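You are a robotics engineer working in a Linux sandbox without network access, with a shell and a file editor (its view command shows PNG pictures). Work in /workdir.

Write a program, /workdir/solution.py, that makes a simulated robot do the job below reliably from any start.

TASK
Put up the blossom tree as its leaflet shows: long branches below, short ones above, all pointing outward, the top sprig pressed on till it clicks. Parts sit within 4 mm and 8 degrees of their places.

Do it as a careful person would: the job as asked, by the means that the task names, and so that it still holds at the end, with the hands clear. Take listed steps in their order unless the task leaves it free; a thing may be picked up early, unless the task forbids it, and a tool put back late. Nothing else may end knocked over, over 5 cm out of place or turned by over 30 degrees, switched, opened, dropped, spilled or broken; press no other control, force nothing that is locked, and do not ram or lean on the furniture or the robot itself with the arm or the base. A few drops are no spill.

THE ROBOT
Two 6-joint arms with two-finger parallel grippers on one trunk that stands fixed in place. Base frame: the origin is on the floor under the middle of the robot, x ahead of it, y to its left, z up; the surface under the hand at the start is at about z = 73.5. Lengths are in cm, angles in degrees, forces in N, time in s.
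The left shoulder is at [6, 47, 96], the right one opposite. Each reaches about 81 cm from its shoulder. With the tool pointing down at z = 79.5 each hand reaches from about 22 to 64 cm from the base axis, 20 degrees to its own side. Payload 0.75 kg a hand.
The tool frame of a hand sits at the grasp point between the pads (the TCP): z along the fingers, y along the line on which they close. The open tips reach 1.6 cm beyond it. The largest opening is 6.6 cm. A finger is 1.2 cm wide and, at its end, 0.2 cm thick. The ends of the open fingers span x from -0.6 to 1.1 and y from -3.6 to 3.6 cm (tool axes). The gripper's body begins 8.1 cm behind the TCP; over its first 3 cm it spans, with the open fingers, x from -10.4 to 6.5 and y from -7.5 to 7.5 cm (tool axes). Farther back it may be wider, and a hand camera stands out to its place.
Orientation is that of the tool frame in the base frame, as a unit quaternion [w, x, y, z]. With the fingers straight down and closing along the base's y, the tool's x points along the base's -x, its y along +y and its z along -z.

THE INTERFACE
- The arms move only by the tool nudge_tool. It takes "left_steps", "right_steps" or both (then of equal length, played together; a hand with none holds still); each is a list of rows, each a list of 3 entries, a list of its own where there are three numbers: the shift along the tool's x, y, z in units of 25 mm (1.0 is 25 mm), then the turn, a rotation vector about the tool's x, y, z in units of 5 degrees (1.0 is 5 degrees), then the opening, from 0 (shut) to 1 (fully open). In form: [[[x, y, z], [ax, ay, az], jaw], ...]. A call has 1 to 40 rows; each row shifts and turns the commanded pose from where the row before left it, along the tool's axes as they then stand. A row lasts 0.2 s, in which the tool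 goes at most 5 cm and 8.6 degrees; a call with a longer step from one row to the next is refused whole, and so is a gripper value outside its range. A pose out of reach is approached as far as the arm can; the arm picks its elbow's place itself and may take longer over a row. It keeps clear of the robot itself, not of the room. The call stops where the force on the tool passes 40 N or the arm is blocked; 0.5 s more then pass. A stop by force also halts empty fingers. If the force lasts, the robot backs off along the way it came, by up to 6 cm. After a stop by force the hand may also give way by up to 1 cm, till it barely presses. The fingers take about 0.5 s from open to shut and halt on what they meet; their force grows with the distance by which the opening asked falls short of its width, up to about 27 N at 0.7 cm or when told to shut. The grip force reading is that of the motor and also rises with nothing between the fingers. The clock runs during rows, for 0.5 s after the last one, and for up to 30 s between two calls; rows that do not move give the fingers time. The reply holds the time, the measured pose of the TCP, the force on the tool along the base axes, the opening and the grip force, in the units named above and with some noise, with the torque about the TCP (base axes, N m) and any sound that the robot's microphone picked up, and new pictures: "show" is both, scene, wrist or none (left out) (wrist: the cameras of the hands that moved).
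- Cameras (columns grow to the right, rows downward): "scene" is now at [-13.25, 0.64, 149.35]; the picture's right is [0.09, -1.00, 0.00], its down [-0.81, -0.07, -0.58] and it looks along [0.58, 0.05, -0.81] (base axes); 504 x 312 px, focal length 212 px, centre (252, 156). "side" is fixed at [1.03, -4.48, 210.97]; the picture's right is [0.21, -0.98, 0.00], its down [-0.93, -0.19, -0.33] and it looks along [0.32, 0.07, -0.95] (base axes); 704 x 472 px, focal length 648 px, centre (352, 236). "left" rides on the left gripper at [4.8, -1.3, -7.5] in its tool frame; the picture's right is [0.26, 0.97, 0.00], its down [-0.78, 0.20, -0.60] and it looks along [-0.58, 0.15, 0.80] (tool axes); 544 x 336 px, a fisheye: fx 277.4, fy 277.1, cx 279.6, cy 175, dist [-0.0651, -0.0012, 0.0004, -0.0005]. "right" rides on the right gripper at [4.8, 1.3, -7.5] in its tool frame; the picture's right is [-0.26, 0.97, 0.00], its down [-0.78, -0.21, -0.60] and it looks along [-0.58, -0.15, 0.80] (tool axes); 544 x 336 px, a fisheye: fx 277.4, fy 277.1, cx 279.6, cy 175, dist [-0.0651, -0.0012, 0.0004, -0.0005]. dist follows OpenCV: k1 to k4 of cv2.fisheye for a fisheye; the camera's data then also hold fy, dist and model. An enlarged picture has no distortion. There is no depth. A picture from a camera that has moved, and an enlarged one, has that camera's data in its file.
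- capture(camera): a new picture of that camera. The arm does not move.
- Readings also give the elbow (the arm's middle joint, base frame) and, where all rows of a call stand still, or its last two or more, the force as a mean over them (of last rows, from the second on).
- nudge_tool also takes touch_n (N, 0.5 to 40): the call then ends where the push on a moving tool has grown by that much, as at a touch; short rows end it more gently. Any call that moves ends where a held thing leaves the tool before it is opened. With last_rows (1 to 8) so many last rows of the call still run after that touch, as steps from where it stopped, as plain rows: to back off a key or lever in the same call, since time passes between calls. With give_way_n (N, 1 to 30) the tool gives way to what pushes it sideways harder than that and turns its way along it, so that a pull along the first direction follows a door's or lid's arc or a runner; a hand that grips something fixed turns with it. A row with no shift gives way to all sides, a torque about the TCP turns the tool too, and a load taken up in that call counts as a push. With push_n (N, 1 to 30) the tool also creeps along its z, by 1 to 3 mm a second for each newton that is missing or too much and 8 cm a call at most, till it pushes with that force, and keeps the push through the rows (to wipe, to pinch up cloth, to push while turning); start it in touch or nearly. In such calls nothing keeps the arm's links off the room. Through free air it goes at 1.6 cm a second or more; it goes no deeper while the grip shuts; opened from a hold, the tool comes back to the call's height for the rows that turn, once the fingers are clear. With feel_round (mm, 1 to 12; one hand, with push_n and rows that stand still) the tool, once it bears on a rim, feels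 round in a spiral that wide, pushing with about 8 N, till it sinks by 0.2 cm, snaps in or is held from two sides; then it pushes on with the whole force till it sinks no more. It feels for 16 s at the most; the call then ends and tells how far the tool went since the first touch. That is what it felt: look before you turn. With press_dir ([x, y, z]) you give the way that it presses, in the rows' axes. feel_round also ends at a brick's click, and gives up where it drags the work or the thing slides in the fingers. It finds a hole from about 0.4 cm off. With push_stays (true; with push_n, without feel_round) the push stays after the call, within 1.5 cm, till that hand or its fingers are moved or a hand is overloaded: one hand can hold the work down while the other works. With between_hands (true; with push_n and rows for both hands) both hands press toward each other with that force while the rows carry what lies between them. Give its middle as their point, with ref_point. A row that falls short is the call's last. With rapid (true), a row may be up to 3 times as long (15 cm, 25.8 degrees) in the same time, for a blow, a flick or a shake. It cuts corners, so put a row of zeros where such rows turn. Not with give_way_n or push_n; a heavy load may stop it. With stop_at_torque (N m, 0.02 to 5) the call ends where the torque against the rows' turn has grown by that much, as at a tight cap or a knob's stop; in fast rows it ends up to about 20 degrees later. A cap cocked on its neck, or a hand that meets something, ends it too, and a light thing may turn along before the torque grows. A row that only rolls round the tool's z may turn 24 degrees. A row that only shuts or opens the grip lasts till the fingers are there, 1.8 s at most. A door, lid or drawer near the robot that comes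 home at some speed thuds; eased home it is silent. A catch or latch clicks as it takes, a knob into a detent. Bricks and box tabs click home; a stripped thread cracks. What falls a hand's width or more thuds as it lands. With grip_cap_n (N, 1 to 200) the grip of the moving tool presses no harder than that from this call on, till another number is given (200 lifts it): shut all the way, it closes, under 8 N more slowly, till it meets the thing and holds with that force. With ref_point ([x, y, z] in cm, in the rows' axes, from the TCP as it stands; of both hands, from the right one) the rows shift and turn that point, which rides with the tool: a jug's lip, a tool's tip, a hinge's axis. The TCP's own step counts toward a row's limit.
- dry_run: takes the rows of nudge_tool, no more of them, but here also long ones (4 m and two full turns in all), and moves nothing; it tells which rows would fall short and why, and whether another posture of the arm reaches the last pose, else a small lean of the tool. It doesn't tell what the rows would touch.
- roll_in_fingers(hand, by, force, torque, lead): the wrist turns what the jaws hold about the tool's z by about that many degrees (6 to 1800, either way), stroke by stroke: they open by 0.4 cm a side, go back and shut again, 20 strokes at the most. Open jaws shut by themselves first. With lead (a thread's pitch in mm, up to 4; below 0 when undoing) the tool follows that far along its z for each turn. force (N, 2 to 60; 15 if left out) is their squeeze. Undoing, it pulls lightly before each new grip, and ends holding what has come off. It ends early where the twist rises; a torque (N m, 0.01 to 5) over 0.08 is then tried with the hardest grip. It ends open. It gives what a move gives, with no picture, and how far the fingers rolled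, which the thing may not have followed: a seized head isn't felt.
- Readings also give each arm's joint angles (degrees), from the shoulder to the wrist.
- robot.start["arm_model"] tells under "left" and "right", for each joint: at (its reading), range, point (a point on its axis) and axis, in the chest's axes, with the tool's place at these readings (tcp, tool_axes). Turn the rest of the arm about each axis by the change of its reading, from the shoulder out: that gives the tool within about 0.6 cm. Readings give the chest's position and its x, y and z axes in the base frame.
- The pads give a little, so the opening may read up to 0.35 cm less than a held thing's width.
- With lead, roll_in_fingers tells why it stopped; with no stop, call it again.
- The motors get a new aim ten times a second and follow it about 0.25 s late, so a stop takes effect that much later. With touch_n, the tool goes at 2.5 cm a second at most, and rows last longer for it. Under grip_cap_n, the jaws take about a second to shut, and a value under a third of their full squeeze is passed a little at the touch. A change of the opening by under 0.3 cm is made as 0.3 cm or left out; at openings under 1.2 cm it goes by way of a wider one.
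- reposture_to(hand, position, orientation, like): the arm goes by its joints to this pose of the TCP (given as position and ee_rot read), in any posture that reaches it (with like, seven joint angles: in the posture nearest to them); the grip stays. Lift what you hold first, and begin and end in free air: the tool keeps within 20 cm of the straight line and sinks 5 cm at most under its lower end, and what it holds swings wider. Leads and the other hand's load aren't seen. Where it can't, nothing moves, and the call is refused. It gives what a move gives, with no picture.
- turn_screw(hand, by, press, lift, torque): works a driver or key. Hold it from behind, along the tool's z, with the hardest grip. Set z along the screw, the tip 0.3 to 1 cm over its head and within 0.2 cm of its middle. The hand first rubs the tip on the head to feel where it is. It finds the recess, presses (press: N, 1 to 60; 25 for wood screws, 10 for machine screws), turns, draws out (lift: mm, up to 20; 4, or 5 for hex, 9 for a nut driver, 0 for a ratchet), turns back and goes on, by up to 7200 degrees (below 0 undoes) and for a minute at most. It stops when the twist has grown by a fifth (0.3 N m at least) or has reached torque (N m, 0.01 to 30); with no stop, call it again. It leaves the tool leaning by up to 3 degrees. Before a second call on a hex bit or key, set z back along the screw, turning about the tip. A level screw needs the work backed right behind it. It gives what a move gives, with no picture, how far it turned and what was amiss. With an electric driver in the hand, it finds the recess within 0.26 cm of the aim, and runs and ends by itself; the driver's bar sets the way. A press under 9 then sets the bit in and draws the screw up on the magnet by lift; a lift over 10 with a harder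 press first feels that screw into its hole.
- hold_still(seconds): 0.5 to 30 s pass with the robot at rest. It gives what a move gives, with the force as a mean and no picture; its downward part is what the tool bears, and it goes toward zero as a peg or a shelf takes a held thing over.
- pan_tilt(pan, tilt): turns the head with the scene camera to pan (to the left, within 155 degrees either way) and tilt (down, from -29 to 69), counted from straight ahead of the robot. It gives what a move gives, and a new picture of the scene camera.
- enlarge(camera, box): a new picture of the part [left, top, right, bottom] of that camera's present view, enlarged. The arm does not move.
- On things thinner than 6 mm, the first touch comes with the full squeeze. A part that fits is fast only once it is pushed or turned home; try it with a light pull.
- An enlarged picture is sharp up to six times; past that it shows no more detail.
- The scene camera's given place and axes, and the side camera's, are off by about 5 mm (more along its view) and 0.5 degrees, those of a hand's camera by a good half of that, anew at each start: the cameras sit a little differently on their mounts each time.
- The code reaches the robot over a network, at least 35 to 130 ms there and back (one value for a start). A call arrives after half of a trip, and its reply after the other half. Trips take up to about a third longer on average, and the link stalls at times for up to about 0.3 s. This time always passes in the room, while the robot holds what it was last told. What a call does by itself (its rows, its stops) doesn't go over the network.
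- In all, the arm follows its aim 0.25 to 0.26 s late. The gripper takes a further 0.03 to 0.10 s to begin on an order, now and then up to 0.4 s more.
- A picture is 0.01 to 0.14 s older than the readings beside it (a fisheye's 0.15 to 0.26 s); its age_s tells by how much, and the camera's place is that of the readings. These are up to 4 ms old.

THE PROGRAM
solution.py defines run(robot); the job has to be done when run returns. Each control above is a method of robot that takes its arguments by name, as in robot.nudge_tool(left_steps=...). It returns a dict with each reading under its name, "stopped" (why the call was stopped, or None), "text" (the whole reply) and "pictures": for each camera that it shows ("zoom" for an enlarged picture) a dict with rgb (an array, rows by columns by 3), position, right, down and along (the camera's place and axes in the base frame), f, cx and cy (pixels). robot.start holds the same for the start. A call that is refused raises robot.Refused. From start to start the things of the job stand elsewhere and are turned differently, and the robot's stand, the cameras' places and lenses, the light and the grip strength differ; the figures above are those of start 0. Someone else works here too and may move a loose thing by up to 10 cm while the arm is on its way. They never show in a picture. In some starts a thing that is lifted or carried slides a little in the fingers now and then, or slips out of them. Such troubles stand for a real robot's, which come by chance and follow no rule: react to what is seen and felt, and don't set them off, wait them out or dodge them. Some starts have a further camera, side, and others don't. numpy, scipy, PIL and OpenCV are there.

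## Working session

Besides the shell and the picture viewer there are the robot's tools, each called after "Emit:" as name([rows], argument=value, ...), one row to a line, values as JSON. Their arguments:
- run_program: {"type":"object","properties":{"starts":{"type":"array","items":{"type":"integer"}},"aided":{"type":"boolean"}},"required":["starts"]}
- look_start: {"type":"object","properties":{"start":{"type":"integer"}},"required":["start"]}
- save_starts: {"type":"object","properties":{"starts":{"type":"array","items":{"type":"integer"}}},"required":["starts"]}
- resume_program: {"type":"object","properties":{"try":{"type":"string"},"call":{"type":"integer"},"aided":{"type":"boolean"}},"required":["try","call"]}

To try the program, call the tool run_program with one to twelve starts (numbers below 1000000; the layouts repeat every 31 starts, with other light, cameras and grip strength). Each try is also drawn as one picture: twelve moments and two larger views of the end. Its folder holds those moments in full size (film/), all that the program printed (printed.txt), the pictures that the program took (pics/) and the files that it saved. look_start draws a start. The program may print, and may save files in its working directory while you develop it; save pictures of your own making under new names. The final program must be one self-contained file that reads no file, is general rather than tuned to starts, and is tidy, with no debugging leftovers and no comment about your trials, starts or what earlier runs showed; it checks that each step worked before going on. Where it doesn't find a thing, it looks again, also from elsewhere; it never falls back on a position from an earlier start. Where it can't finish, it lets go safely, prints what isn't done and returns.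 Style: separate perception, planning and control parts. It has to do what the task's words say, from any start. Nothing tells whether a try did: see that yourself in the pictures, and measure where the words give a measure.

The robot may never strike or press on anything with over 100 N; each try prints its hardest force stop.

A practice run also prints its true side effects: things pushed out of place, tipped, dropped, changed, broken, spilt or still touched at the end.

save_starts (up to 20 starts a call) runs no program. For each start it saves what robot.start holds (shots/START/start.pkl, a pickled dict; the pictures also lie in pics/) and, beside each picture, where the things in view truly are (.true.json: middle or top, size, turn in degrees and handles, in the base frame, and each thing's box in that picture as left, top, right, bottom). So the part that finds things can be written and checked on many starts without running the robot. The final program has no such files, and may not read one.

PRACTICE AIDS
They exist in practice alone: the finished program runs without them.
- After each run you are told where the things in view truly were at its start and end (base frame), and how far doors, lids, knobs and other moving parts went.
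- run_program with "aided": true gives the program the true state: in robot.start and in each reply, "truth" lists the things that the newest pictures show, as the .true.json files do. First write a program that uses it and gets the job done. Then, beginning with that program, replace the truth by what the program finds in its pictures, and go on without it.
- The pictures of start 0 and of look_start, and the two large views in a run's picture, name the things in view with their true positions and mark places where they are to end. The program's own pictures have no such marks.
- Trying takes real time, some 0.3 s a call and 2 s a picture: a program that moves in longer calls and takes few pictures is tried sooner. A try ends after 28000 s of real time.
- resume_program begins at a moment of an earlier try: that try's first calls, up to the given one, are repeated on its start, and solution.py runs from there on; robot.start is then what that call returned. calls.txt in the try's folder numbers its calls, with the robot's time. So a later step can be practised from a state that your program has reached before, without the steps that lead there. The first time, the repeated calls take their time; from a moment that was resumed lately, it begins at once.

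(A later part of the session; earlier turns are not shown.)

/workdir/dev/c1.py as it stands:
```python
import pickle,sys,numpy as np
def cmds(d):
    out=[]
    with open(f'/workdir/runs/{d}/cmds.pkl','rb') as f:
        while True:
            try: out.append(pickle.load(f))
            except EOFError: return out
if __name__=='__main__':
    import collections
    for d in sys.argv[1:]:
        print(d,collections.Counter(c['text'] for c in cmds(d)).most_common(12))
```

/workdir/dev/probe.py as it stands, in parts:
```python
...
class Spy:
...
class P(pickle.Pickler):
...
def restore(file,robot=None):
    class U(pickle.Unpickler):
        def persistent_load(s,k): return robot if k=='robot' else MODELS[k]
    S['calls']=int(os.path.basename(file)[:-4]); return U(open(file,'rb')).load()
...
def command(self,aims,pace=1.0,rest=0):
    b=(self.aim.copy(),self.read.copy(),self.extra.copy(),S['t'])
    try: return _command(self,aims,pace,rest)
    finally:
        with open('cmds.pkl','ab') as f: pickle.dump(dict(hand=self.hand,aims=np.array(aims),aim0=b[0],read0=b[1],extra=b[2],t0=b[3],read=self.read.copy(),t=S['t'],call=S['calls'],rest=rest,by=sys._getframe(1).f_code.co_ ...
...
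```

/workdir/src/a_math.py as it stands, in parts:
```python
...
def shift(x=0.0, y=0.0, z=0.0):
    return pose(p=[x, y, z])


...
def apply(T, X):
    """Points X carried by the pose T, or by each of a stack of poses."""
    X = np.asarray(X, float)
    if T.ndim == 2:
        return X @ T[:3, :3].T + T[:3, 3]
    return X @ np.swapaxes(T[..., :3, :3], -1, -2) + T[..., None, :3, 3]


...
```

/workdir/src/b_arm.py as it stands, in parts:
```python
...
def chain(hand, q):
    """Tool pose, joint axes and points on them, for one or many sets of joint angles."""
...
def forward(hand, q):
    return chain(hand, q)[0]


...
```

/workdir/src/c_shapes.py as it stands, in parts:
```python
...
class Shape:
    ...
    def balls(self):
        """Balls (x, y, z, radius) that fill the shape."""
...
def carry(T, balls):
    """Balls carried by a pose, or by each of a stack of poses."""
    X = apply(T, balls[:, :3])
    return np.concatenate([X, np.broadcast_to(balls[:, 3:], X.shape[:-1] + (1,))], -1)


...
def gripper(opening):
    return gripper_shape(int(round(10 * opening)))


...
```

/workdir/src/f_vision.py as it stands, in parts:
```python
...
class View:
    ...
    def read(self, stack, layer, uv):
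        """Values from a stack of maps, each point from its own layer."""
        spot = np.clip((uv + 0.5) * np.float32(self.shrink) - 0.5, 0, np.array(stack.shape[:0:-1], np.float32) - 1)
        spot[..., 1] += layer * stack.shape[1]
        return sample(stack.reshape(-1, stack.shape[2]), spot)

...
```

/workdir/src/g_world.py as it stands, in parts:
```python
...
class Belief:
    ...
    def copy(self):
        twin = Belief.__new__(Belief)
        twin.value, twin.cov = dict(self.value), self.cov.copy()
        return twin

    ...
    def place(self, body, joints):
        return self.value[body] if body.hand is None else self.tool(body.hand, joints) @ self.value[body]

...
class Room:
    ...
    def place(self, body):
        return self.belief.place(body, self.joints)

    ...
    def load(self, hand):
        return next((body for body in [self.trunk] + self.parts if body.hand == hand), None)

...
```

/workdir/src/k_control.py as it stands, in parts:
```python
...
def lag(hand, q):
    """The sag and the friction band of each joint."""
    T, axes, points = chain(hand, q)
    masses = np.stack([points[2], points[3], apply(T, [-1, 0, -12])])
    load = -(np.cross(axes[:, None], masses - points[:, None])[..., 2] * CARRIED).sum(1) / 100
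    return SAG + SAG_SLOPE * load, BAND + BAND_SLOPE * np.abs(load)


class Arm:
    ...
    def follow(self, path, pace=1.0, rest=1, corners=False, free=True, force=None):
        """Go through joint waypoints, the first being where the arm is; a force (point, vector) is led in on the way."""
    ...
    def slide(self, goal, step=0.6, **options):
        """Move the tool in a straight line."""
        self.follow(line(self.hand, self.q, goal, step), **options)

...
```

```bash
cd /workdir; cut -c1-330 runs/013_start18/printed.txt | grep -v '^left_\|^right_\|^time_s' | sed "s/\['stopped.*//; s/\"right joints allow.*//" | head -40; grep -n '!!' runs/013_start18/log.txt; tail -30 runs/013_start18/calls.txt | cut -c1-200 | grep -v enlarge
```

```text
at 0.60 tip [ 0.02 -0.04  0.65] turn [0.17 0.19 0.02] F [0.0, -0.7, 2.2] (['left_mean force: [-1.46, 1.87, 1.05]', 'right_mean force: [0.43, -0.26, 2.32]', 
at 0.30 tip [ 0.07 -0.04  0.5 ] turn [ 0.02 -0.12 -0.08] F [-3.8, -2.6, 2.2] (['left_mean force: [-1.12, 1.64, 1.46]', 'right_mean force: [-3.61, -2.04, 2.12]', 
at 0.00 tip [ 0.02 -0.03  0.19] turn [-0.15 -0.05 -0.04] F [-4.7, -2.6, 2.2] (['left_mean force: [-1.25, 1.39, 1.41]', 'right_mean force: [-3.71, -2.29, 2.38]', 
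at -0.15 tip [ 0.05 -0.01  0.17] turn [-0.14 -0.16 -0.03] F [-2.2, -1.5, 3.2] (['left_mean force: [-1.28, 1.23, 0.95]', 'right_mean force: [-4.5, -2.11, 2.79]', 
seen tip [0.05 0.01 0.14] turn [ 0.03 -0.38 -0.31] F [-2.2, -1.5, 3.2] (['left_mean force: [-1.28, 1.23, 0.95]', 'right_mean force: [-4.5, -2.11, 2.79]', 
down [-0.9997036069932789, 0.00834003015557897, 0.02287229900188678]
push 6 tip [0.15 0.13 0.04] turn [ 1.43 -0.74 -0.37] F [-4.6, -2.0, 8.7] (['left_mean force: [-1.17, 1.08, 1.16]', 'right_mean force: [-4.86, -2.77, 6.7]', 
seen tip [0.03 0.03 0.01] turn [ 1.19 -0.34 -0.85] F [-4.6, -2.0, 8.7] (['left_mean force: [-1.17, 1.08, 1.16]', 'right_mean force: [-4.86, -2.77, 6.7]', 
push 12 tip [ 0.15  0.23 -0.03] turn [ 2.37 -0.75 -0.76] F [-5.2, -1.7, 12.0] (['left_mean force: [-0.77, 0.88, 1.21]', 'right_mean force: [-5.51, -3.28, 11.28]', 
seen tip [ 0.03  0.03 -0.  ] turn [ 1.83 -1.2  -1.08] F [-5.2, -1.7, 12.0] (['left_mean force: [-0.77, 0.88, 1.21]', 'right_mean force: [-5.51, -3.28, 11.28]', 
push 18 tip [ 0.13  0.24 -0.02] turn [ 3.07 -1.77 -1.03] F [-6.0, -4.5, 17.6] (['left_mean force: [-0.87, 0.94, 1.07]', 'right_mean force: [-5.91, -3.62, 16.2]', 
seen tip [ 0.01  0.04 -0.01] turn [ 1.17 -0.52 -0.62] F [-6.0, -4.5, 17.6] (['left_mean force: [-0.87, 0.94, 1.07]', 'right_mean force: [-5.91, -3.62, 16.2]', 
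push 25 tip [ 0.04  0.35 -0.62] turn [ 2.29 -1.   -0.22] F [-9.7, -7.1, 24.9] (['left_mean force: [-0.57, 0.9, 1.04]', 'right_mean force: [-8.41, -5.54, 21.59]', 
seen tip [ 0.02  0.03 -0.03] turn [ 0.75 -1.1  -0.11] F [-9.7, -7.1, 24.9] (['left_mean force: [-0.57, 0.9, 1.04]', 'right_mean force: [-8.41, -5.54, 21.59]', 
push 30 tip [ 0.04  0.29 -0.04] turn [ 2.32 -1.58  0.35] F [-13.3, -9.4, 32.2] (['left_mean force: [-0.58, 0.68, 0.8]', 'right_mean force: [-12.85, -9.07, 29.8]', 
seen tip [0.08 0.06 0.01] turn [ 1.49 -2.29  0.68] F [-13.3, -9.4, 32.2] (['left_mean force: [-0.58, 0.68, 0.8]', 'right_mean force: [-12.85, -9.07, 29.8]', 
123 189.8 s nudge_tool
124 190.8 s nudge_tool
125 191.8 s nudge_tool
126 193.6 s nudge_tool
127 195.0 s nudge_tool
128 196.4 s nudge_tool
129 197.8 s nudge_tool
133 200.9 s nudge_tool
137 203.7 s nudge_tool
141 206.5 s nudge_tool
145 209.3 s nudge_tool
149 212.2 s nudge_tool
```

View /workdir/runs/013_start18/film.png

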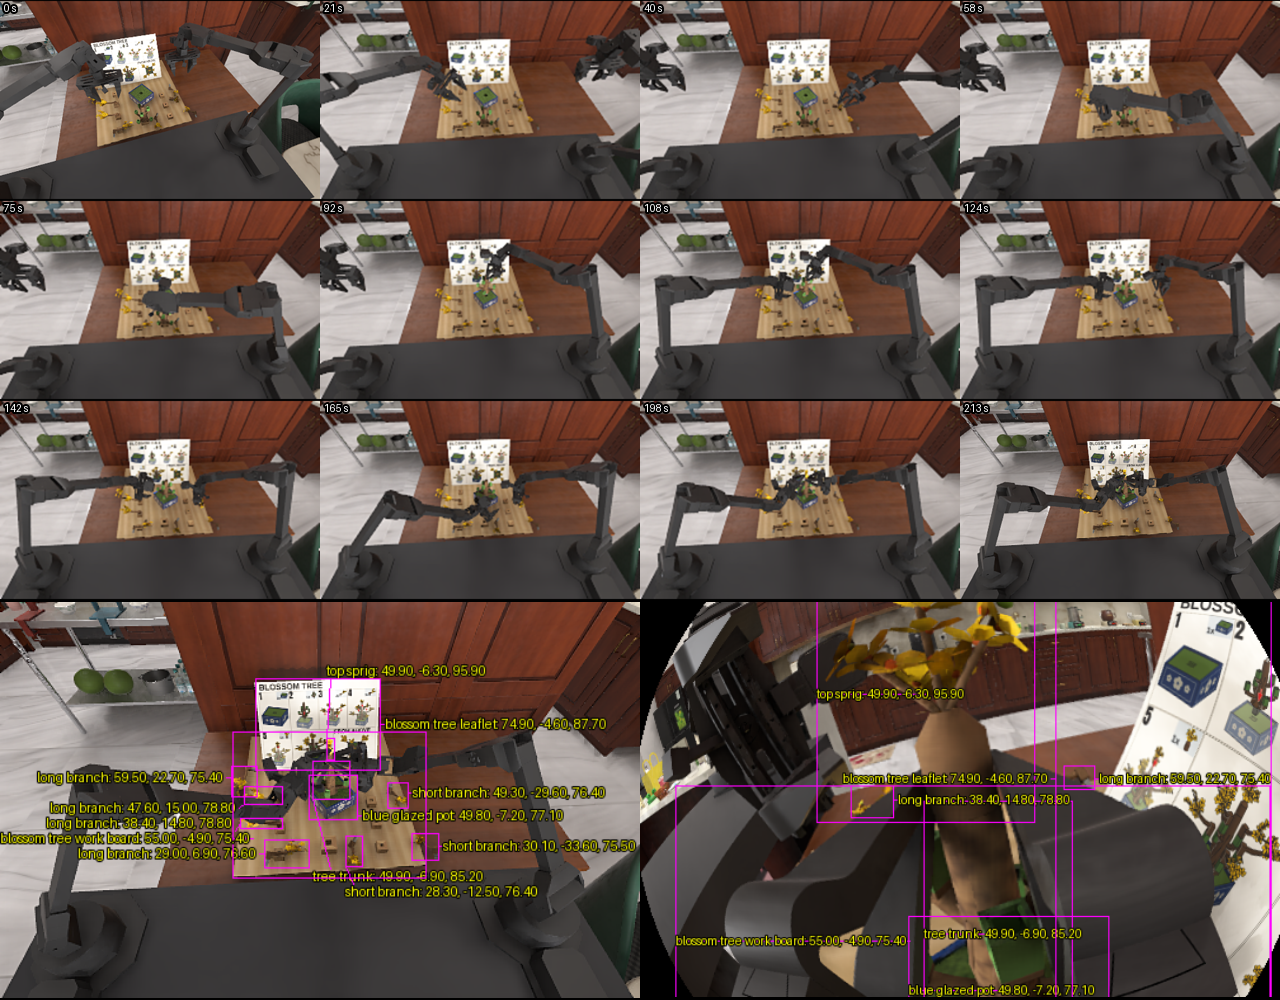

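```bash
cd /workdir; ls start0/pics pics | head -30; ls runs/013_start18/film runs/013_start18/pics | head -50; python - <<'E'
import json,glob
for f in sorted(glob.glob('/workdir/shots/18/pics/*scene*.true.json')): print(json.dumps(json.load(open(f)))[:2500])
E
```

```text
pics:

start0/pics:
000_left.json
000_left.png
000_right.json
000_right.png
000_scene.json
000_scene.png
000_side.json
000_side.png
runs/013_start18/film:
00_0s.png
01_21s.png
02_40s.png
03_58s.png
04_75s.png
05_92s.png
06_108s.png
07_124s.png
08_142s.png
09_165s.png
10_198s.png
11_213s.png

runs/013_start18/pics:
154_zoom.json
154_zoom.png
155_zoom.json
155_zoom.png
156_zoom.json
156_zoom.png
158_zoom.json
158_zoom.png
159_zoom.json
159_zoom.png
160_zoom.json
160_zoom.png
162_zoom.json
162_zoom.png
163_zoom.json
163_zoom.png
164_zoom.json
164_zoom.png
166_zoom.json
166_zoom.png
167_zoom.json
167_zoom.png
168_zoom.json
168_zoom.png
171_zoom.json
171_zoom.png
172_zoom.json
172_zoom.png
173_zoom.json
173_zoom.png
175_zoom.json
175_zoom.png
176_zoom.json
176_zoom.png
177_zoom.json
{"time_s": 0.0, "things": [{"name": "blue glazed pot", "centre": [49.7, -7.2, 77.1], "size": [11.7, 11.7, 5.4], "yaw": 30.0, "tilt": 0, "foot_top_z": [74.4, 79.8], "box": [202, 130, 243, 164]}, {"name": "tree trunk", "centre": [31.5, -5.2, 82.9], "size": [9.1, 9.1, 16.7], "yaw": -89.0, "tilt": 0, "foot_top_z": [74.6, 91.3], "box": [211, 161, 241, 194]}, {"name": "long branch", "centre": [29.0, 6.9, 76.6], "size": [12.0, 6.3, 8.7], "yaw": -88.0, "tilt": 55, "foot_top_z": [69.3, 83.8], "box": [178, 189, 212, 215]}, {"name": "long branch", "centre": [38.4, 14.8, 78.8], "size": [12.0, 6.3, 8.7], "yaw": 91.0, "tilt": 2, "foot_top_z": [74.3, 83.3], "box": [151, 172, 187, 187]}, {"name": "long branch", "centre": [47.6, 15.0, 78.8], "size":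 [12.0, 6.3, 8.7], "yaw": 91.0, "tilt": 2, "foot_top_z": [74.3, 83.3], "box": [151, 154, 184, 166]}, {"name": "long branch", "centre": [59.5, 22.7, 75.4], "size": [12.0, 6.3, 8.7], "yaw": 180.0, "tilt": 58, "foot_top_z": [68.8, 82.0], "box": [139, 137, 159, 163]}, {"name": "short branch", "centre": [28.3, -12.6, 76.4], "size": [7.3, 4.5, 8.4], "yaw": -158.0, "tilt": 127, "foot_top_z": [70.7, 82.0], "box": [242, 176, 255, 201]}, {"name": "short branch", "centre": [30.1, -33.6, 75.5], "size": [7.3, 4.5, 8.4], "yaw": 59.0, "tilt": 38, "foot_top_z": [69.5, 81.4], "box": [289, 165, 310, 183]}, {"name": "short branch", "centre": [49.3, -29.6, 76.4], "size": [7.3, 4.5, 8.4], "yaw": -127.0, "tilt": 127, "foot_top_z": [70.7, 82.0], "box": [265, 131, 282, 149]}, {"name": "top sprig", "centre": [42.0, -27.9, 75.5], "size": [5.6, 2.2, 7.2], "yaw": -23.0, "tilt": 92, "foot_top_z": [74.2, 76.8], "box": [266, 150, 284, 161]}, {"name": "blossom tree work board", "centre": [55.0, -4.9, 75.4], "size": [55.0, 62.0, 3.8], "yaw": -89.0, "tilt": 0, "foot_top_z": [73.5, 77.3], "box": [150, 93, 302, 230]}]}
```

```bash
cd /workdir; ls dev | grep -v '\.py$' | head -80; ls runs | head -30; grep -il 'thud\|click\|sound\|heard' -r runs --include=*.txt | head
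```

```text
P.json
__pycache__
armdata0.pkl
branch_fit.pkl
carved.pkl
fit0.pkl
labels.pkl
labels2.pkl
obs_big.pkl
pix.pkl
py
room10.pkl
room12.pkl
room13.pkl
room16.pkl
room17.pkl
room19.pkl
room4.pkl
trunk_fit.pkl
v0.pkl
v0c.pkl
v1.pkl
002_start0
003_start0
004_start0
005_start1
006_start2
006_start3
006_start4
007_start2
007_start3
008_start13
009_start1
009_start10
009_start12
009_start16
009_start17
009_start19
009_start4
009_start7
010_start11
010_start12
011_start11
011_start12
012_start11
012_start18
012_start6
013_start18
runs/013_start18/printed.txt
```

```bash
cd /workdir; grep -i -o '.\{60\}\(thud\|click\|sound\|heard\).\{80\}' runs/013_start18/printed.txt | head; grep -n -i 'thud\|click\|sound\|heard' runs/013_start18/printed.txt | cut -c1-300; ls /tmp/*.png /tmp/*.jpg 2>/dev/null | head -50; ls runs/002_start0/pics | head -20
```

```text
ints allow a turn about the tool's z of: [130.0, -210.0]", 'heard: snap'], ['stopped', 'text', 'time_s', "right joints allow a turn about the too
ints allow a turn about the tool's z of: [130.0, -210.0]", 'heard: snap'], ['stopped', 'text', 'time_s', "right joints allow a turn about the too
21:push 12 tip [ 0.15  0.23 -0.03] turn [ 2.37 -0.75 -0.76] F [-5.2, -1.7, 12.0] (['left_mean force: [-0.77, 0.88, 1.21]', 'right_mean force: [-5.51, -3.28, 11.28]', "right joints allow a turn about the tool's z of: [130.0, -210.0]", 'heard: snap'], ['stopped', 'text', 'time_s', "right joints allow 
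34:seen tip [ 0.03  0.03 -0.  ] turn [ 1.83 -1.2  -1.08] F [-5.2, -1.7, 12.0] (['left_mean force: [-0.77, 0.88, 1.21]', 'right_mean force: [-5.51, -3.28, 11.28]', "right joints allow a turn about the tool's z of: [130.0, -210.0]", 'heard: snap'], ['stopped', 'text', 'time_s', "right joints allow a t
/tmp/a.png
/tmp/b.png
/tmp/m.png
/tmp/s10.png
/tmp/s12.png
/tmp/s13.png
/tmp/s16.png
/tmp/s17.png
/tmp/s19.png
/tmp/s4.png
000_left.json
000_left.png
000_right.json
000_right.png
000_scene.json
000_scene.png
000_side.json
000_side.png
001_zoom.json
001_zoom.png
002_zoom.json
002_zoom.png
003_zoom.json
003_zoom.png
004_zoom.json
004_zoom.png
005_zoom.json
005_zoom.png
006_zoom.json
006_zoom.png
```

```bash
cd /workdir; sed -n 88,104p runs/012_start11/log.txt | cut -c1-200; ls runs/012_start11/ov | tail -4; cat > dev/c2.py <<'E'
from c1 import *
from k_control import *
np.set_printoptions(precision=2,suppress=True,linewidth=200)
d,a,b=sys.argv[1],int(sys.argv[2]),int(sys.argv[3])
for c in cmds(d):
    if a<=c['call']<=b:
        D=np.degrees; h=c['hand']; sag,band=lag(h,c['read'])
        print(c['call'],c['by'],h[0],len(c['aims']),'daim',D(c['aims'][-1]-c['aim0']),'dread',D(c['read']-c['read0']),'lead',D(c['aims'][-1]-c['read']-sag),'band',D(band),'ex',D(c['extra']),c['force'])
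print('q',D(c['read']))
E
dev/py dev/c2.py 012_start11 158 166
```

```text
[150 202s]  eased tip [ 0.21 -0.06  0.17] turn [-0.08  0.63  0.46] F [2.1, 1.8, 1.9] w 1.94
[156 207s]  obs l:sp 11/11 r:sp 8/11 s:sp 0/0 l:tr 40/48 r:tr 45/55 s:tr 1/2 -> sprig 0.67cm 0.6d  trunk 0.45cm 2.6d 
[156 207s]  free [ 0.07 -0.05  0.12] [-1.1  -1.48  0.8 ]
[156 207s] checkpoint short
[156 207s] inspect right short
[160 215s]  parts sh[ 39 -24]/127 of 6
[160 215s] site 1 ahead 2.3238931852105984
[160 215s] pick right short 133 [ 23  28 151 145  60 149]
[160 215s]  go right [ 23  28 151 145  60 149] 2.1 
[163 226s]  obs r:sh 12/15 -> short 0.04cm 0.3d 
[164 228s]  settle 1.75 3.0d -> 1.75 3.0d in 0
[165 229s]  !! nudge_tool stopped in row 3 (right hand): the force on the tool passed its limit at 40 N (the readings are from after the stop); the commanded pose is now the measured one right joints 
[165 229s] Traceback (most recent call last):
  File "/workdir/dev/exp1.py", line 46, in run
    save(J,m.name); J.step(m)
                    ~~~~~~^^^
  File "/workdir/dev/exp1.py", line 27, in step
0149_sprig_trunk.jpg
0156_sprig_trunk.jpg
0160_parts.jpg
0163_short.jpg
159 follow r 1 daim [-26.87  -2.56 -10.15  18.68  -2.74  28.21] dread [-26.7   -2.3   -9.55  18.31  -2.66  28.  ] lead [-0.05 -0.51 -0.45  0.29 -0.09  0.5 ] band [0.23 0.6  0.37 0.11 0.1  0.15] ex [-0.1   0.3  -0.26 -0.12 -0.17  0.14] [0.7, -0.7, -2.4]
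161 follow r 1 daim [-15.43  -3.32  63.13 165.4  -22.6  -13.62] dread [-15.11  -4.42  62.28 165.4  -22.92 -12.8 ] lead [-0.37  0.2   0.02  0.13  0.12 -0.32] band [0.23 0.43 0.22 0.09 0.12 0.15] ex [ 0.18  0.09 -0.08  0.18  0.01  0.35] [2.5, 2.4, -4.1]
162 grip r 1 daim [0. 0. 0. 0. 0. 0.] dread [-0.03 -0.02  0.06  0.08  0.02  0.  ] lead [-0.34  0.21 -0.04  0.06  0.1  -0.32] band [0.23 0.43 0.22 0.09 0.12 0.15] ex [-0.14  0.63 -0.2   0.04  0.24 -0.17] [2.4, 1.4, -3.2]
164 follow r 4 daim [ 2.94  4.79 -4.64  2.23 -0.14  0.26] dread [ 3.76  2.5  -4.    1.62  1.3   0.3 ] lead [-1.15  2.56 -0.65  0.66 -1.33 -0.36] band [0.23 0.45 0.23 0.09 0.12 0.15] ex [-0.14  0.63 -0.2   0.04  0.24 -0.17] [-9.9, -1.3, 27.2]
165 follow r 5 daim [ 1.31  4.36 -4.17  2.81 -0.92  0.59] dread [ 0.76  0.84 -1.58  0.12  1.27  0.6 ] lead [-0.6   6.08 -3.23  3.35 -3.53 -0.37] band [0.23 0.46 0.23 0.09 0.12 0.15] ex [-1.38  2.1  -0.42  0.57  0.24 -0.17] [1.4, 1.6, 0.4]
q [ 27.37  30.83 145.99 147.12  64.98 148.8 ]
```

```bash
cd /workdir; cat > dev/c3.py <<'E'
from c1 import *
from probe import *
J=restore('/workdir/runs/012_start11/ck/156.pkl'); R=J.room
for c in cmds('012_start11'):
    if c['call'] in (162,164,165):
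        q=c['read']+R.belief.value['joints','right']; T,ax,P=chain('right',q)
        B=carry(T,gripper(2.1).balls); k=(B[:,2]-B[:,3]).argmin()
        print(c['call'],'tcp',T[:3,3],'z',T[:3,2],'x',T[:3,0],'elbow',P[2],'wrist',P[3],'lowest',B[k],gripper(2.1).balls[k])
print(R.place(R.board))
E
dev/py dev/c3.py; python - <<'E'
import cv2,glob,numpy as np
f=sorted(glob.glob('/workdir/runs/012_start11/film/*.png')); print(f[-2:])
im=cv2.imread('/workdir/runs/012_start11/film.png'); cv2.imwrite('/tmp/a.png',im[600:])
E
```

```text
162 tcp [ 33.42 -24.43  80.27] z [ 0.47  0.74 -0.48] x [ 0.21 -0.62 -0.75] elbow [ 23.53 -39.47 119.91] wrist [ 24.1  -39.23  89.91] lowest [ 29.51 -33.21  79.8    1.4 ] [ 5.   1.4 -8.1  1.4]
164 tcp [ 34.24 -21.8   80.24] z [ 0.45  0.77 -0.44] x [ 0.26 -0.59 -0.76] elbow [ 23.91 -37.87 119.05] wrist [ 25.16 -37.23  89.09] lowest [ 30.66 -30.68  79.35   1.4 ] [ 5.   1.4 -8.1  1.4]
165 tcp [ 34.75 -20.88  80.56] z [ 0.45  0.79 -0.41] x [ 0.27 -0.57 -0.78] elbow [ 24.08 -37.48 118.76] wrist [ 25.67 -36.64  88.81] lowest [ 31.26 -29.76  79.36   1.4 ] [ 5.   1.4 -8.1  1.4]
[[ 1.   -0.   -0.   61.01]
 [ 0.    1.    0.   -9.74]
 [ 0.   -0.    1.   74.39]
 [ 0.    0.    0.    1.  ]]
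['/workdir/runs/012_start11/film/10_212s.png', '/workdir/runs/012_start11/film/11_229s.png']
```

View /tmp/a.png

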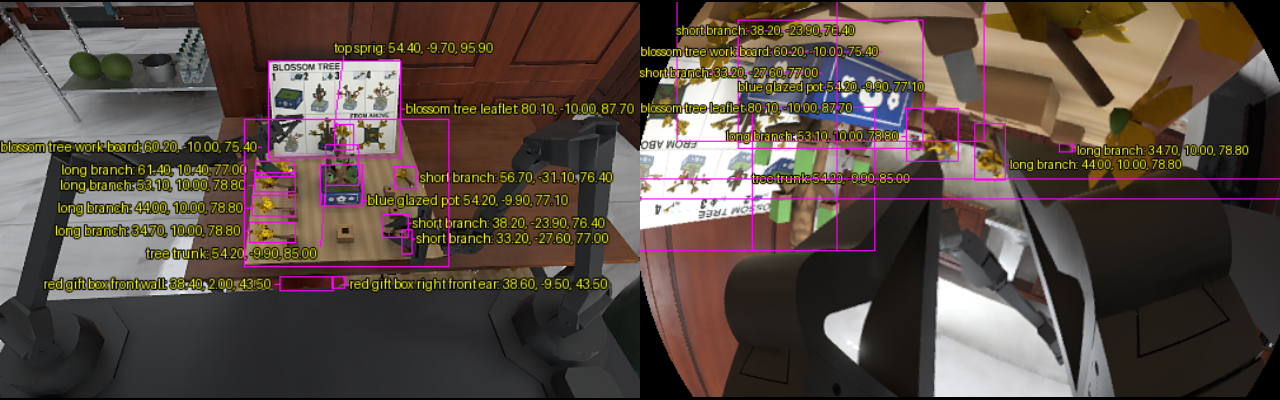

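```bash
cd /workdir; grep -h 'settle' runs/012_*/log.txt runs/011_*/log.txt | awk '{printf "%s>%s(%s) ", $4,$7,$10} END{print ""}'; grep -n settle runs/012_start18/log.txt | head -30; dev/py dev/c2.py 012_start18 105 125 | cut -c1-260
```

```text
0.13>0.13(0) 0.18>0.04(1) 0.27>0.20(5) 0.19>0.13(5) 0.24>0.14(2) 0.13>0.16(3) 0.26>0.03(2) 0.09>0.23(5) 1.75>1.75(0) 0.16>0.06(1) 0.06>0.06(0) 0.29>0.13(5) 0.24>0.21(5) 0.06>0.06(0) 0.14>0.09(1) 0.14>0.08(5) 0.19>0.09(5) 0.10>0.10(0) 0.06>0.06(0) 0.10>0.02(4) 0.06>0.12(5) 0.27>0.08(1) 0.21>0.08(2) 0.16>0.11(2) 0.08>0.08(0) 0.32>0.05(3) 0.40>0.15(5) 0.19>0.14(1) 0.13>0.05(1) 0.04>0.04(0) 0.24>0.04(3) 0.34>0.09(2) 0.27>0.20(3) 0.14>0.14(0) 0.12>0.12(0) 0.25>0.24(5) 0.23>0.35(5) 0.10>0.10(0) 0.11>0.11(0) 0.44>0.43(5) 0.35>0.21(5) 0.17>0.13(1) 0.18>0.09(1) 0.06>0.06(0) 0.13>0.46(3) 0.30>0.04(4) 0.31>0.27(5) 0.14>0.14(0) 0.20>0.09(1) 0.07>0.02(2) 0.22>0.05(1) 0.09>0.09(0) 0.09>0.09(0) 0.61>0.26(5) 0.15>0.18(5) 0.04>0.04(0) 0.20>0.18(3) 0.15>0.15(0) 0.11>0.11(0) 0.28>0.10(2) 0.14>0.03(2) 0.30>0.06(3) 0.24>0.06(4) 
25:[45 79s]  settle 0.16 0.3d -> 0.06 0.1d in 1
26:[46 80s]  settle 0.06 0.2d -> 0.06 0.2d in 0
34:[61 104s]  settle 0.29 0.4d -> 0.13 0.2d in 5
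36:[70 111s]  settle 0.24 0.4d -> 0.21 0.4d in 5
49:[86 136s]  settle 0.06 0.4d -> 0.06 0.4d in 0
50:[88 138s]  settle 0.14 0.4d -> 0.09 0.3d in 1
61:[116 185s]  settle 0.14 0.1d -> 0.08 0.3d in 5
63:[125 192s]  settle 0.19 0.6d -> 0.09 0.2d in 5
99:[170 238s]  settle 0.10 0.2d -> 0.10 0.2d in 0
100:[171 240s]  settle 0.06 0.3d -> 0.06 0.3d in 0
110:[191 274s]  settle 0.10 0.8d -> 0.02 0.1d in 4
112:[200 281s]  settle 0.06 0.2d -> 0.12 0.4d in 5
125:[217 309s]  settle 0.27 0.8d -> 0.08 0.4d in 1
126:[220 313s]  settle 0.21 0.4d -> 0.08 0.3d in 2
136:[232 330s]  settle 0.16 0.6d -> 0.11 0.3d in 2
137:[233 331s]  settle 0.08 0.4d -> 0.08 0.4d in 0
144:[249 353s]  settle 0.32 1.0d -> 0.05 0.4d in 3
146:[258 360s]  settle 0.40 0.4d -> 0.15 0.3d in 5
105 follow l 3 daim [ -17.23  -14.44   45.46 -118.39   17.03   20.85] dread [ -16.58  -13.18   44.06 -119.01   17.     20.5 ] lead [-0.24 -0.48  0.65  0.07  0.05  0.15] band [0.23 0.68 0.38 0.09 0.13 0.15] ex [ 0.18  0.09 -0.2  -0.11 -0.22 -0.05] [1.8, -4.1, -
106 follow r 5 daim [ -3.56   9.95  -8.02 107.12  18.38  86.08] dread [ -3.82   8.9   -7.12 106.7   18.29  86.7 ] lead [ 0.37  0.71 -0.69  0.13 -0.31 -0.27] band [0.23 0.63 0.37 0.13 0.11 0.15] ex [ 0.13 -0.25  0.15  0.04 -0.16  0.3 ] [-5.5, -3.5, 3.0]
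107 follow l 3 daim [ -4.48 -10.51   7.77  10.91 -19.59  88.88] dread [ -4.33 -11.54   8.72  11.21 -19.59  88.5 ] lead [-0.33  0.52 -0.42 -0.02  0.05  0.52] band [0.23 0.65 0.38 0.11 0.12 0.15] ex [-0.01  0.21  0.27  0.16 -0.08 -0.  ] [-2.8, 3.6, 2.1]
111 follow r 2 daim [ 0.28 -1.27  1.49  0.57 -1.18 -0.28] dread [ 0.07  0.    0.75  0.38 -0.98 -0.5 ] lead [ 0.53 -0.64  0.18  0.23 -0.42  0.05] band [0.23 0.63 0.37 0.13 0.11 0.15] ex [ 0.13  0.07 -0.31  0.   -0.16  0.3 ] [5.3, 2.2, -3.0]
112 settle r 1 daim [ 0.15 -0.03  0.04 -0.13 -0.06  0.15] dread [ 0.25 -0.05  0.19  0.2  -0.22  0.  ] lead [ 0.43 -0.61  0.02 -0.1  -0.26  0.2 ] band [0.23 0.63 0.37 0.13 0.11 0.15] ex [ 0.13  0.07 -0.19  0.1  -0.31  0.2 ] [6.5, 0.6, -3.4]
113 settle r 1 daim [-0.52 -0.03 -0.78 -0.04  0.29 -0.3 ] dread [ 0.02 -0.02 -0.   -0.09 -0.   -0.1 ] lead [-0.11 -0.63 -0.75 -0.05  0.03 -0.  ] band [0.23 0.63 0.37 0.13 0.11 0.15] ex [ 0.2   0.07 -0.35  0.1  -0.15  0.2 ] [-0.3, 0.3, -4.1]
114 settle r 1 daim [-0.08 -0.02 -0.03  0.3   0.06  0.15] dread [-0.04 -0.01 -0.14  0.31 -0.01  0.  ] lead [-0.16 -0.64 -0.65 -0.06  0.1   0.15] band [0.23 0.63 0.37 0.13 0.11 0.15] ex [ 0.2   0.07 -0.35  0.08 -0.15  0.15] [1.1, -0.3, -3.1]
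115 settle r 1 daim [-0.06  0.71  0.79 -0.61  0.09  0.  ] dread [-0.02  0.02 -0.04 -0.82  0.31  0.  ] lead [-0.2   0.05  0.18  0.15 -0.12  0.15] band [0.23 0.63 0.37 0.13 0.11 0.15] ex [ 0.2   0.07 -0.28 -0.19 -0.15  0.15] [2.4, 1.6, -0.1]
116 settle r 1 daim [-0.05  0.02  0.06  0.69 -0.42  0.  ] dread [ 0.   -0.03  0.04  0.22 -0.41  0.2 ] lead [-0.26  0.1   0.2   0.61 -0.13 -0.05] band [0.23 0.63 0.37 0.13 0.11 0.15] ex [ 0.2   0.07 -0.28  0.28 -0.23  0.15] [1.9, 1.8, 0.4]
120 follow r 1 daim [ 0.06  1.21 -1.31 -0.77  0.65 -0.1 ] dread [-0.02  0.35 -0.24  0.08  0.1  -0.1 ] lead [-0.18  0.96 -0.87 -0.24  0.43 -0.05] band [0.23 0.63 0.37 0.13 0.11 0.15] ex [ 0.2   0.07 -0.28  0.49 -0.02  0.15] [-4.8, -2.1, 2.1]
121 settle r 1 daim [-0.1   0.13 -0.05 -0.48  0.13 -0.13] dread [ 0.    0.46 -0.42 -0.49  0.51 -0.1 ] lead [-0.29  0.63 -0.5  -0.22  0.04 -0.08] band [0.23 0.64 0.37 0.13 0.11 0.15] ex [ 0.2   0.33 -0.5   0.49  0.31  0.1 ] [-5.4, -1.5, 3.1]
122 settle r 1 daim [-0.18 -1.38  0.82 -0.17 -0.11  0.15] dread [-0.3  -0.01 -0.01 -0.69  0.1   0.  ] lead [-0.17 -0.74  0.33  0.3  -0.17  0.07] band [0.23 0.64 0.37 0.13 0.11 0.15] ex [ 0.2  -0.01 -0.13 -0.1  -0.07  0.07] [3.8, 2.9, -3.7]
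123 settle r 1 daim [ 0.57 -0.09  0.06  0.72 -0.12  0.3 ] dread [-0.   -0.02  0.1   0.9  -0.09  0.1 ] lead [ 0.4  -0.81  0.3   0.12 -0.2   0.27] band [0.23 0.64 0.37 0.13 0.11 0.15] ex [ 0.06 -0.01 -0.13  0.43 -0.07  0.07] [5.6, 2.4, -5.4]
124 settle r 1 daim [ 0.12 -0.09  0.02 -0.63 -0.05 -0.15] dread [ 0.03 -0.11  0.21 -0.31  0.01 -0.1 ] lead [ 0.49 -0.78  0.11 -0.2  -0.26  0.22] band [0.23 0.63 0.37 0.13 0.11 0.15] ex [ 0.06 -0.01 -0.07 -0.01 -0.09  0.12] [6.3, 2.7, -4.4]
125 settle r 1 daim [ 0.12 -0.05 -0.81  0.31 -0.16 -0.1 ] dread [ 0.05 -0.05 -0.31 -0.28 -0.14  0.2 ] lead [ 0.57 -0.77 -0.39  0.4  -0.29 -0.08] band [0.23 0.64 0.37 0.13 0.11 0.15] ex [ 0.06 -0.15 -0.26 -0.07 -0.09  0.12] [0.3, 0.5, -3.7]
q [-3.91 25.49 99.59 84.5  53.4  74.4 ]
```

```bash
cd /workdir; cat > dev/exp2.py <<'E'
from exp1 import *
def run(robot):
    J=restore('/workdir/runs/012_start18/ck/125.pkl',Spy(robot)); room=J.room
    arm=J.arms['right']; arm.slide(shift(z=3)@arm.tool,rest=2); D=np.degrees
    for j in (1,2,3,4,0):
        a0,r0=arm.aim.copy(),arm.read.copy(); out=[]
        for s in ([0,.3,.6,.9,1.2,1.5,1.8,1.5,1.2,.9,.6,.3,0,-.3,0,.3] if j in(1,2,0) else [0,.2,.4,.6,.8,1,.8,.6,.4,.2,0,-.2,-.4,-.2,0]):
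            a=a0.copy(); a[j]+=np.radians(s); arm.command([a],rest=1); r1=D(arm.read-r0)
            arm.command([a],rest=4); r2=D(arm.read-r0)
            out.append(f'{s:.1f}:{r1[j]:.2f}/{r2[j]:.2f}')
        print('J',j+1,' '.join(out),'others',r2)
E
```

```text
(no output)
```

Emit:
resume_program(try="012_start18", call=125)

```text
start 18: the program ran to its end; ended at 396 s after 157 calls; force stops 0; side effects: mai sprig is still touched; picture: runs/014_start18/film.png
truly, at the start (base frame, cm): blue glazed pot middle [49.7, -7.2, 77.1], turned 30.0 degrees; tree trunk middle [31.5, -5.2, 82.9], turned -89.0 degrees; long branch middle [29.0, 6.9, 76.6], turned -88.0 degrees; long branch middle [38.4, 14.8, 78.8], turned 91.0 degrees; long branch middle [47.6, 15.0, 78.8], turned 91.0 degrees; long branch middle [59.5, 22.7, 75.4], turned 180.0 degrees; short branch middle [28.3, -12.6, 76.4], turned -158.0 degrees; short branch middle [30.1, -33.6, 75.5], turned 59.0 degrees; short branch middle [49.3, -29.6, 76.4], turned -127.0 degrees; top sprig middle [42.0, -27.9, 75.5], turned -23.0 degrees; blossom tree work board middle [55.0, -4.9, 75.4], turned -89.0 degrees
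truly, at the end (base frame, cm): blue glazed pot middle [49.7, -7.2, 77.1], turned 30.0 degrees; tree trunk middle [49.8, -7.2, 85.0], turned 30.0 degrees; long branch middle [29.0, 6.9, 76.6], turned -88.0 degrees; long branch middle [38.4, 14.8, 78.8], turned 91.0 degrees; long branch middle [47.6, 15.0, 78.8], turned 91.0 degrees; long branch middle [59.5, 22.7, 75.4], turned 180.0 degrees; short branch middle [28.3, -12.6, 76.4], turned -158.0 degrees; short branch middle [30.1, -33.6, 75.5], turned 59.0 degrees; short branch middle [49.3, -29.6, 76.4], turned -127.0 degrees; top sprig middle [49.5, -7.2, 100.9], turned 177.0 degrees; blossom tree work board middle [55.0, -4.9, 75.4], turned -89.0 degrees; blossom tree leaflet middle [74.9, -4.6, 87.7], turned -89.0 degrees
J 2 0.0:-0.02/-0.04 0.3:-0.09/-0.11 0.6:-0.10/-0.12 0.9:-0.12/-0.13 1.2:-0.13/-0.13 1.5:-0.02/-0.01 1.8:0.15/0.16 1.5:0.18/0.18 1.2:0.21/0.20 0.9:0.19/0.18 0.6:0.16/0.15 0.3:0.16/0.10 0.0:-0.05/-0.11 -0.3:-0.26/-0.30 0.0:-0.31/-0.36 0.3:-0.36/-0.37 others [ 0.03 -0.37 -0.46 -0.38 -0.14  0.3 ]
J 3 0.0:-0.00/0.00 0.3:0.07/0.08 0.6:0.19/0.30 0.9:0.59/0.63 1.2:1.10/1.12 1.5:1.32/1.32 1.8:1.49/1.56 1.5:1.57/1.58 1.2:1.60/1.52 0.9:1.48/1.46 0.6:1.10/1.02 0.3:0.79/0.71 0.0:0.73/0.66 -0.3:0.14/0.12 0.0:0.02/0.02 0.3:0.02/0.08 others [ 0.   -0.24  0.08  0.01  0.11  0.  ]
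J 4 0.0:-0.00/-0.01 0.2:-0.01/-0.01 0.4:0.80/0.79 0.6:0.78/0.80 0.8:0.80/0.79 1.0:0.79/0.80 0.8:0.80/0.80 0.6:0.80/0.80 0.4:0.80/0.80 0.2:0.09/-0.00 0.0:0.00/0.00 -0.2:0.00/-0.00 -0.4:-0.00/-0.01 -0.2:-0.01/-0.02 0.0:-0.03/-0.02 others [-0.02 -0.08  0.26 -0.02  0.02  0.  ]
J 5 0.0:0.00/0.00 0.2:0.00/0.00 0.4:0.01/0.01 0.6:0.70/0.70 0.8:0.70/0.70 1.0:0.90/0.99 0.8:0.99/0.99 0.6:1.00/1.00 0.4:0.41/0.40 0.2:0.39/0.41 0.0:0.41/0.39 -0.2:-0.31/-0.31 -0.4:-0.32/-0.32 -0.2:-0.40/-0.40 0.0:-0.21/0.09 others [-0.02 -0.01 -0.03  0.11  0.09 -0.1 ]
J 1 0.0:0.00/0.02 0.3:0.02/0.03 0.6:0.39/0.40 0.9:0.58/0.61 1.2:0.94/0.95 1.5:1.23/1.24 1.8:1.53/1.55 1.5:1.54/1.55 1.2:1.56/1.54 0.9:1.32/1.31 0.6:1.00/0.99 0.3:0.75/0.71 0.0:0.39/0.37 -0.3:0.08/0.06 0.0:0.04/0.04 0.3:0.04/0.07 others [ 0.07  0.05 -0.14 -0.18 -0.2   0.3 ]
```

```bash
cd /workdir; cat > dev/exp2.py <<'E'
from exp1 import *
def run(robot):
    J=restore('/workdir/runs/012_start18/ck/125.pkl',Spy(robot)); room=J.room
    arm=J.arms['right']; arm.slide(shift(z=4)@arm.tool,rest=2); D=np.degrees; rng=np.random.default_rng(0); tip=[0,0,1]
    q0=arm.q
    for dq in ([0,0,0,0,0,0],[10,-5,-5,-50,10,0]):
      arm.follow([arm.q,q0+np.radians(dq)],corners=True); r0=arm.read.copy()
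      sag,band=lag('right',r0); stick=band+np.radians([.1,.25,.3,.45,.45,.3])
      schemes={'dith1':[stick*1.3*(1-k/10)*(-1)**k for k in range(7)],'dith1big':[stick*2*(1-k/8)*(-1)**k for k in range(8)],
        'dith2':[stick*1.3*(1-(k//2)/6)*(-1)**(k//2) for k in range(10)],'wind':[stick*-2.2]*2,'windslow':[stick*-2.2]*2+[stick*-1.4,stick*-.7]}
      for name,offs in schemes.items():
        E=[]; X=[]
        for k in range(7):
            d=rng.normal(size=6)*np.radians(.25); a=r0+sag+d
            arm.command([a+o for o in offs]+[a],rest=1); E.append(D(arm.read-r0-d)); X.append(apply(forward('right',arm.read),tip)-apply(forward('right',r0+d),tip))
        print(name,'mean',np.mean(E,0),'sd',np.std(E,0),'xyz',np.std(X,0))
E
```

```text
(no output)
```

Emit:
resume_program(try="012_start18", call=125)

```text
start 18: the program ran to its end; ended at 357 s after 73 calls; force stops 0; side effects: mai sprig is still touched; picture: runs/015_start18/film.png
truly, at the start (base frame, cm): blue glazed pot middle [49.7, -7.2, 77.1], turned 30.0 degrees; tree trunk middle [31.5, -5.2, 82.9], turned -89.0 degrees; long branch middle [29.0, 6.9, 76.6], turned -88.0 degrees; long branch middle [38.4, 14.8, 78.8], turned 91.0 degrees; long branch middle [47.6, 15.0, 78.8], turned 91.0 degrees; long branch middle [59.5, 22.7, 75.4], turned 180.0 degrees; short branch middle [28.3, -12.6, 76.4], turned -158.0 degrees; short branch middle [30.1, -33.6, 75.5], turned 59.0 degrees; short branch middle [49.3, -29.6, 76.4], turned -127.0 degrees; top sprig middle [42.0, -27.9, 75.5], turned -23.0 degrees; blossom tree work board middle [55.0, -4.9, 75.4], turned -89.0 degrees
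truly, at the end (base frame, cm): blue glazed pot middle [49.7, -7.2, 77.1], turned 30.0 degrees; tree trunk middle [49.8, -7.2, 85.0], turned 30.0 degrees; long branch middle [29.0, 6.9, 76.6], turned -88.0 degrees; long branch middle [38.4, 14.8, 78.8], turned 91.0 degrees; long branch middle [47.6, 15.0, 78.8], turned 91.0 degrees; long branch middle [59.5, 22.7, 75.4], turned 180.0 degrees; short branch middle [28.3, -12.6, 76.4], turned -158.0 degrees; short branch middle [30.1, -33.6, 75.5], turned 59.0 degrees; short branch middle [49.3, -29.6, 76.4], turned -127.0 degrees; top sprig middle [40.3, -9.4, 100.5], turned -124.0 degrees; blossom tree work board middle [55.0, -4.9, 75.4], turned -89.0 degrees; blossom tree leaflet middle [74.9, -4.6, 87.7], turned -89.0 degrees
dith1 mean [-0.1   0.04  0.06 -0.08  0.11  0.1 ] sd [0.15 0.14 0.11 0.17 0.08 0.05] xyz [0.12 0.13 0.14]
dith1big mean [-0.1  -0.05  0.07 -0.12  0.14 -0.01] sd [0.06 0.06 0.06 0.07 0.08 0.09] xyz [0.04 0.05 0.08]
dith2 mean [-0.1   0.02  0.11  0.01  0.2  -0.08] sd [0.04 0.09 0.13 0.23 0.11 0.1 ] xyz [0.09 0.03 0.1 ]
wind mean [-0.46 -0.74 -0.24 -0.18  0.06 -0.47] sd [0.04 0.08 0.09 0.22 0.11 0.15] xyz [0.04 0.03 0.08]
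windslow mean [-0.44 -0.63 -0.36 -0.22  0.01 -0.36] sd [0.06 0.04 0.16 0.21 0.15 0.17] xyz [0.04 0.04 0.04]
dith1 mean [-0.71  0.01 -0.79  1.38 -0.96  0.44] sd [0.3  0.27 0.16 0.12 0.17 0.09] xyz [0.26 0.14 0.32]
dith1big mean [-1.58 -0.43 -0.82  1.39 -1.08  0.39] sd [0.24 0.15 0.13 0.2  0.09 0.14] xyz [0.19 0.15 0.19]
dith2 mean [-1.69 -0.52 -0.87  1.38 -0.91  0.17] sd [0.2  0.14 0.11 0.2  0.12 0.12] xyz [0.15 0.14 0.18]
wind mean [-1.77 -0.96 -0.99  1.12 -1.34 -0.25] sd [0.24 0.13 0.24 0.18 0.19 0.17] xyz [0.14 0.18 0.22]
windslow mean [-1.65 -0.84 -1.19  1.09 -1.05 -0.13] sd [0.22 0.09 0.07 0.15 0.09 0.16] xyz [0.16 0.13 0.13]
```

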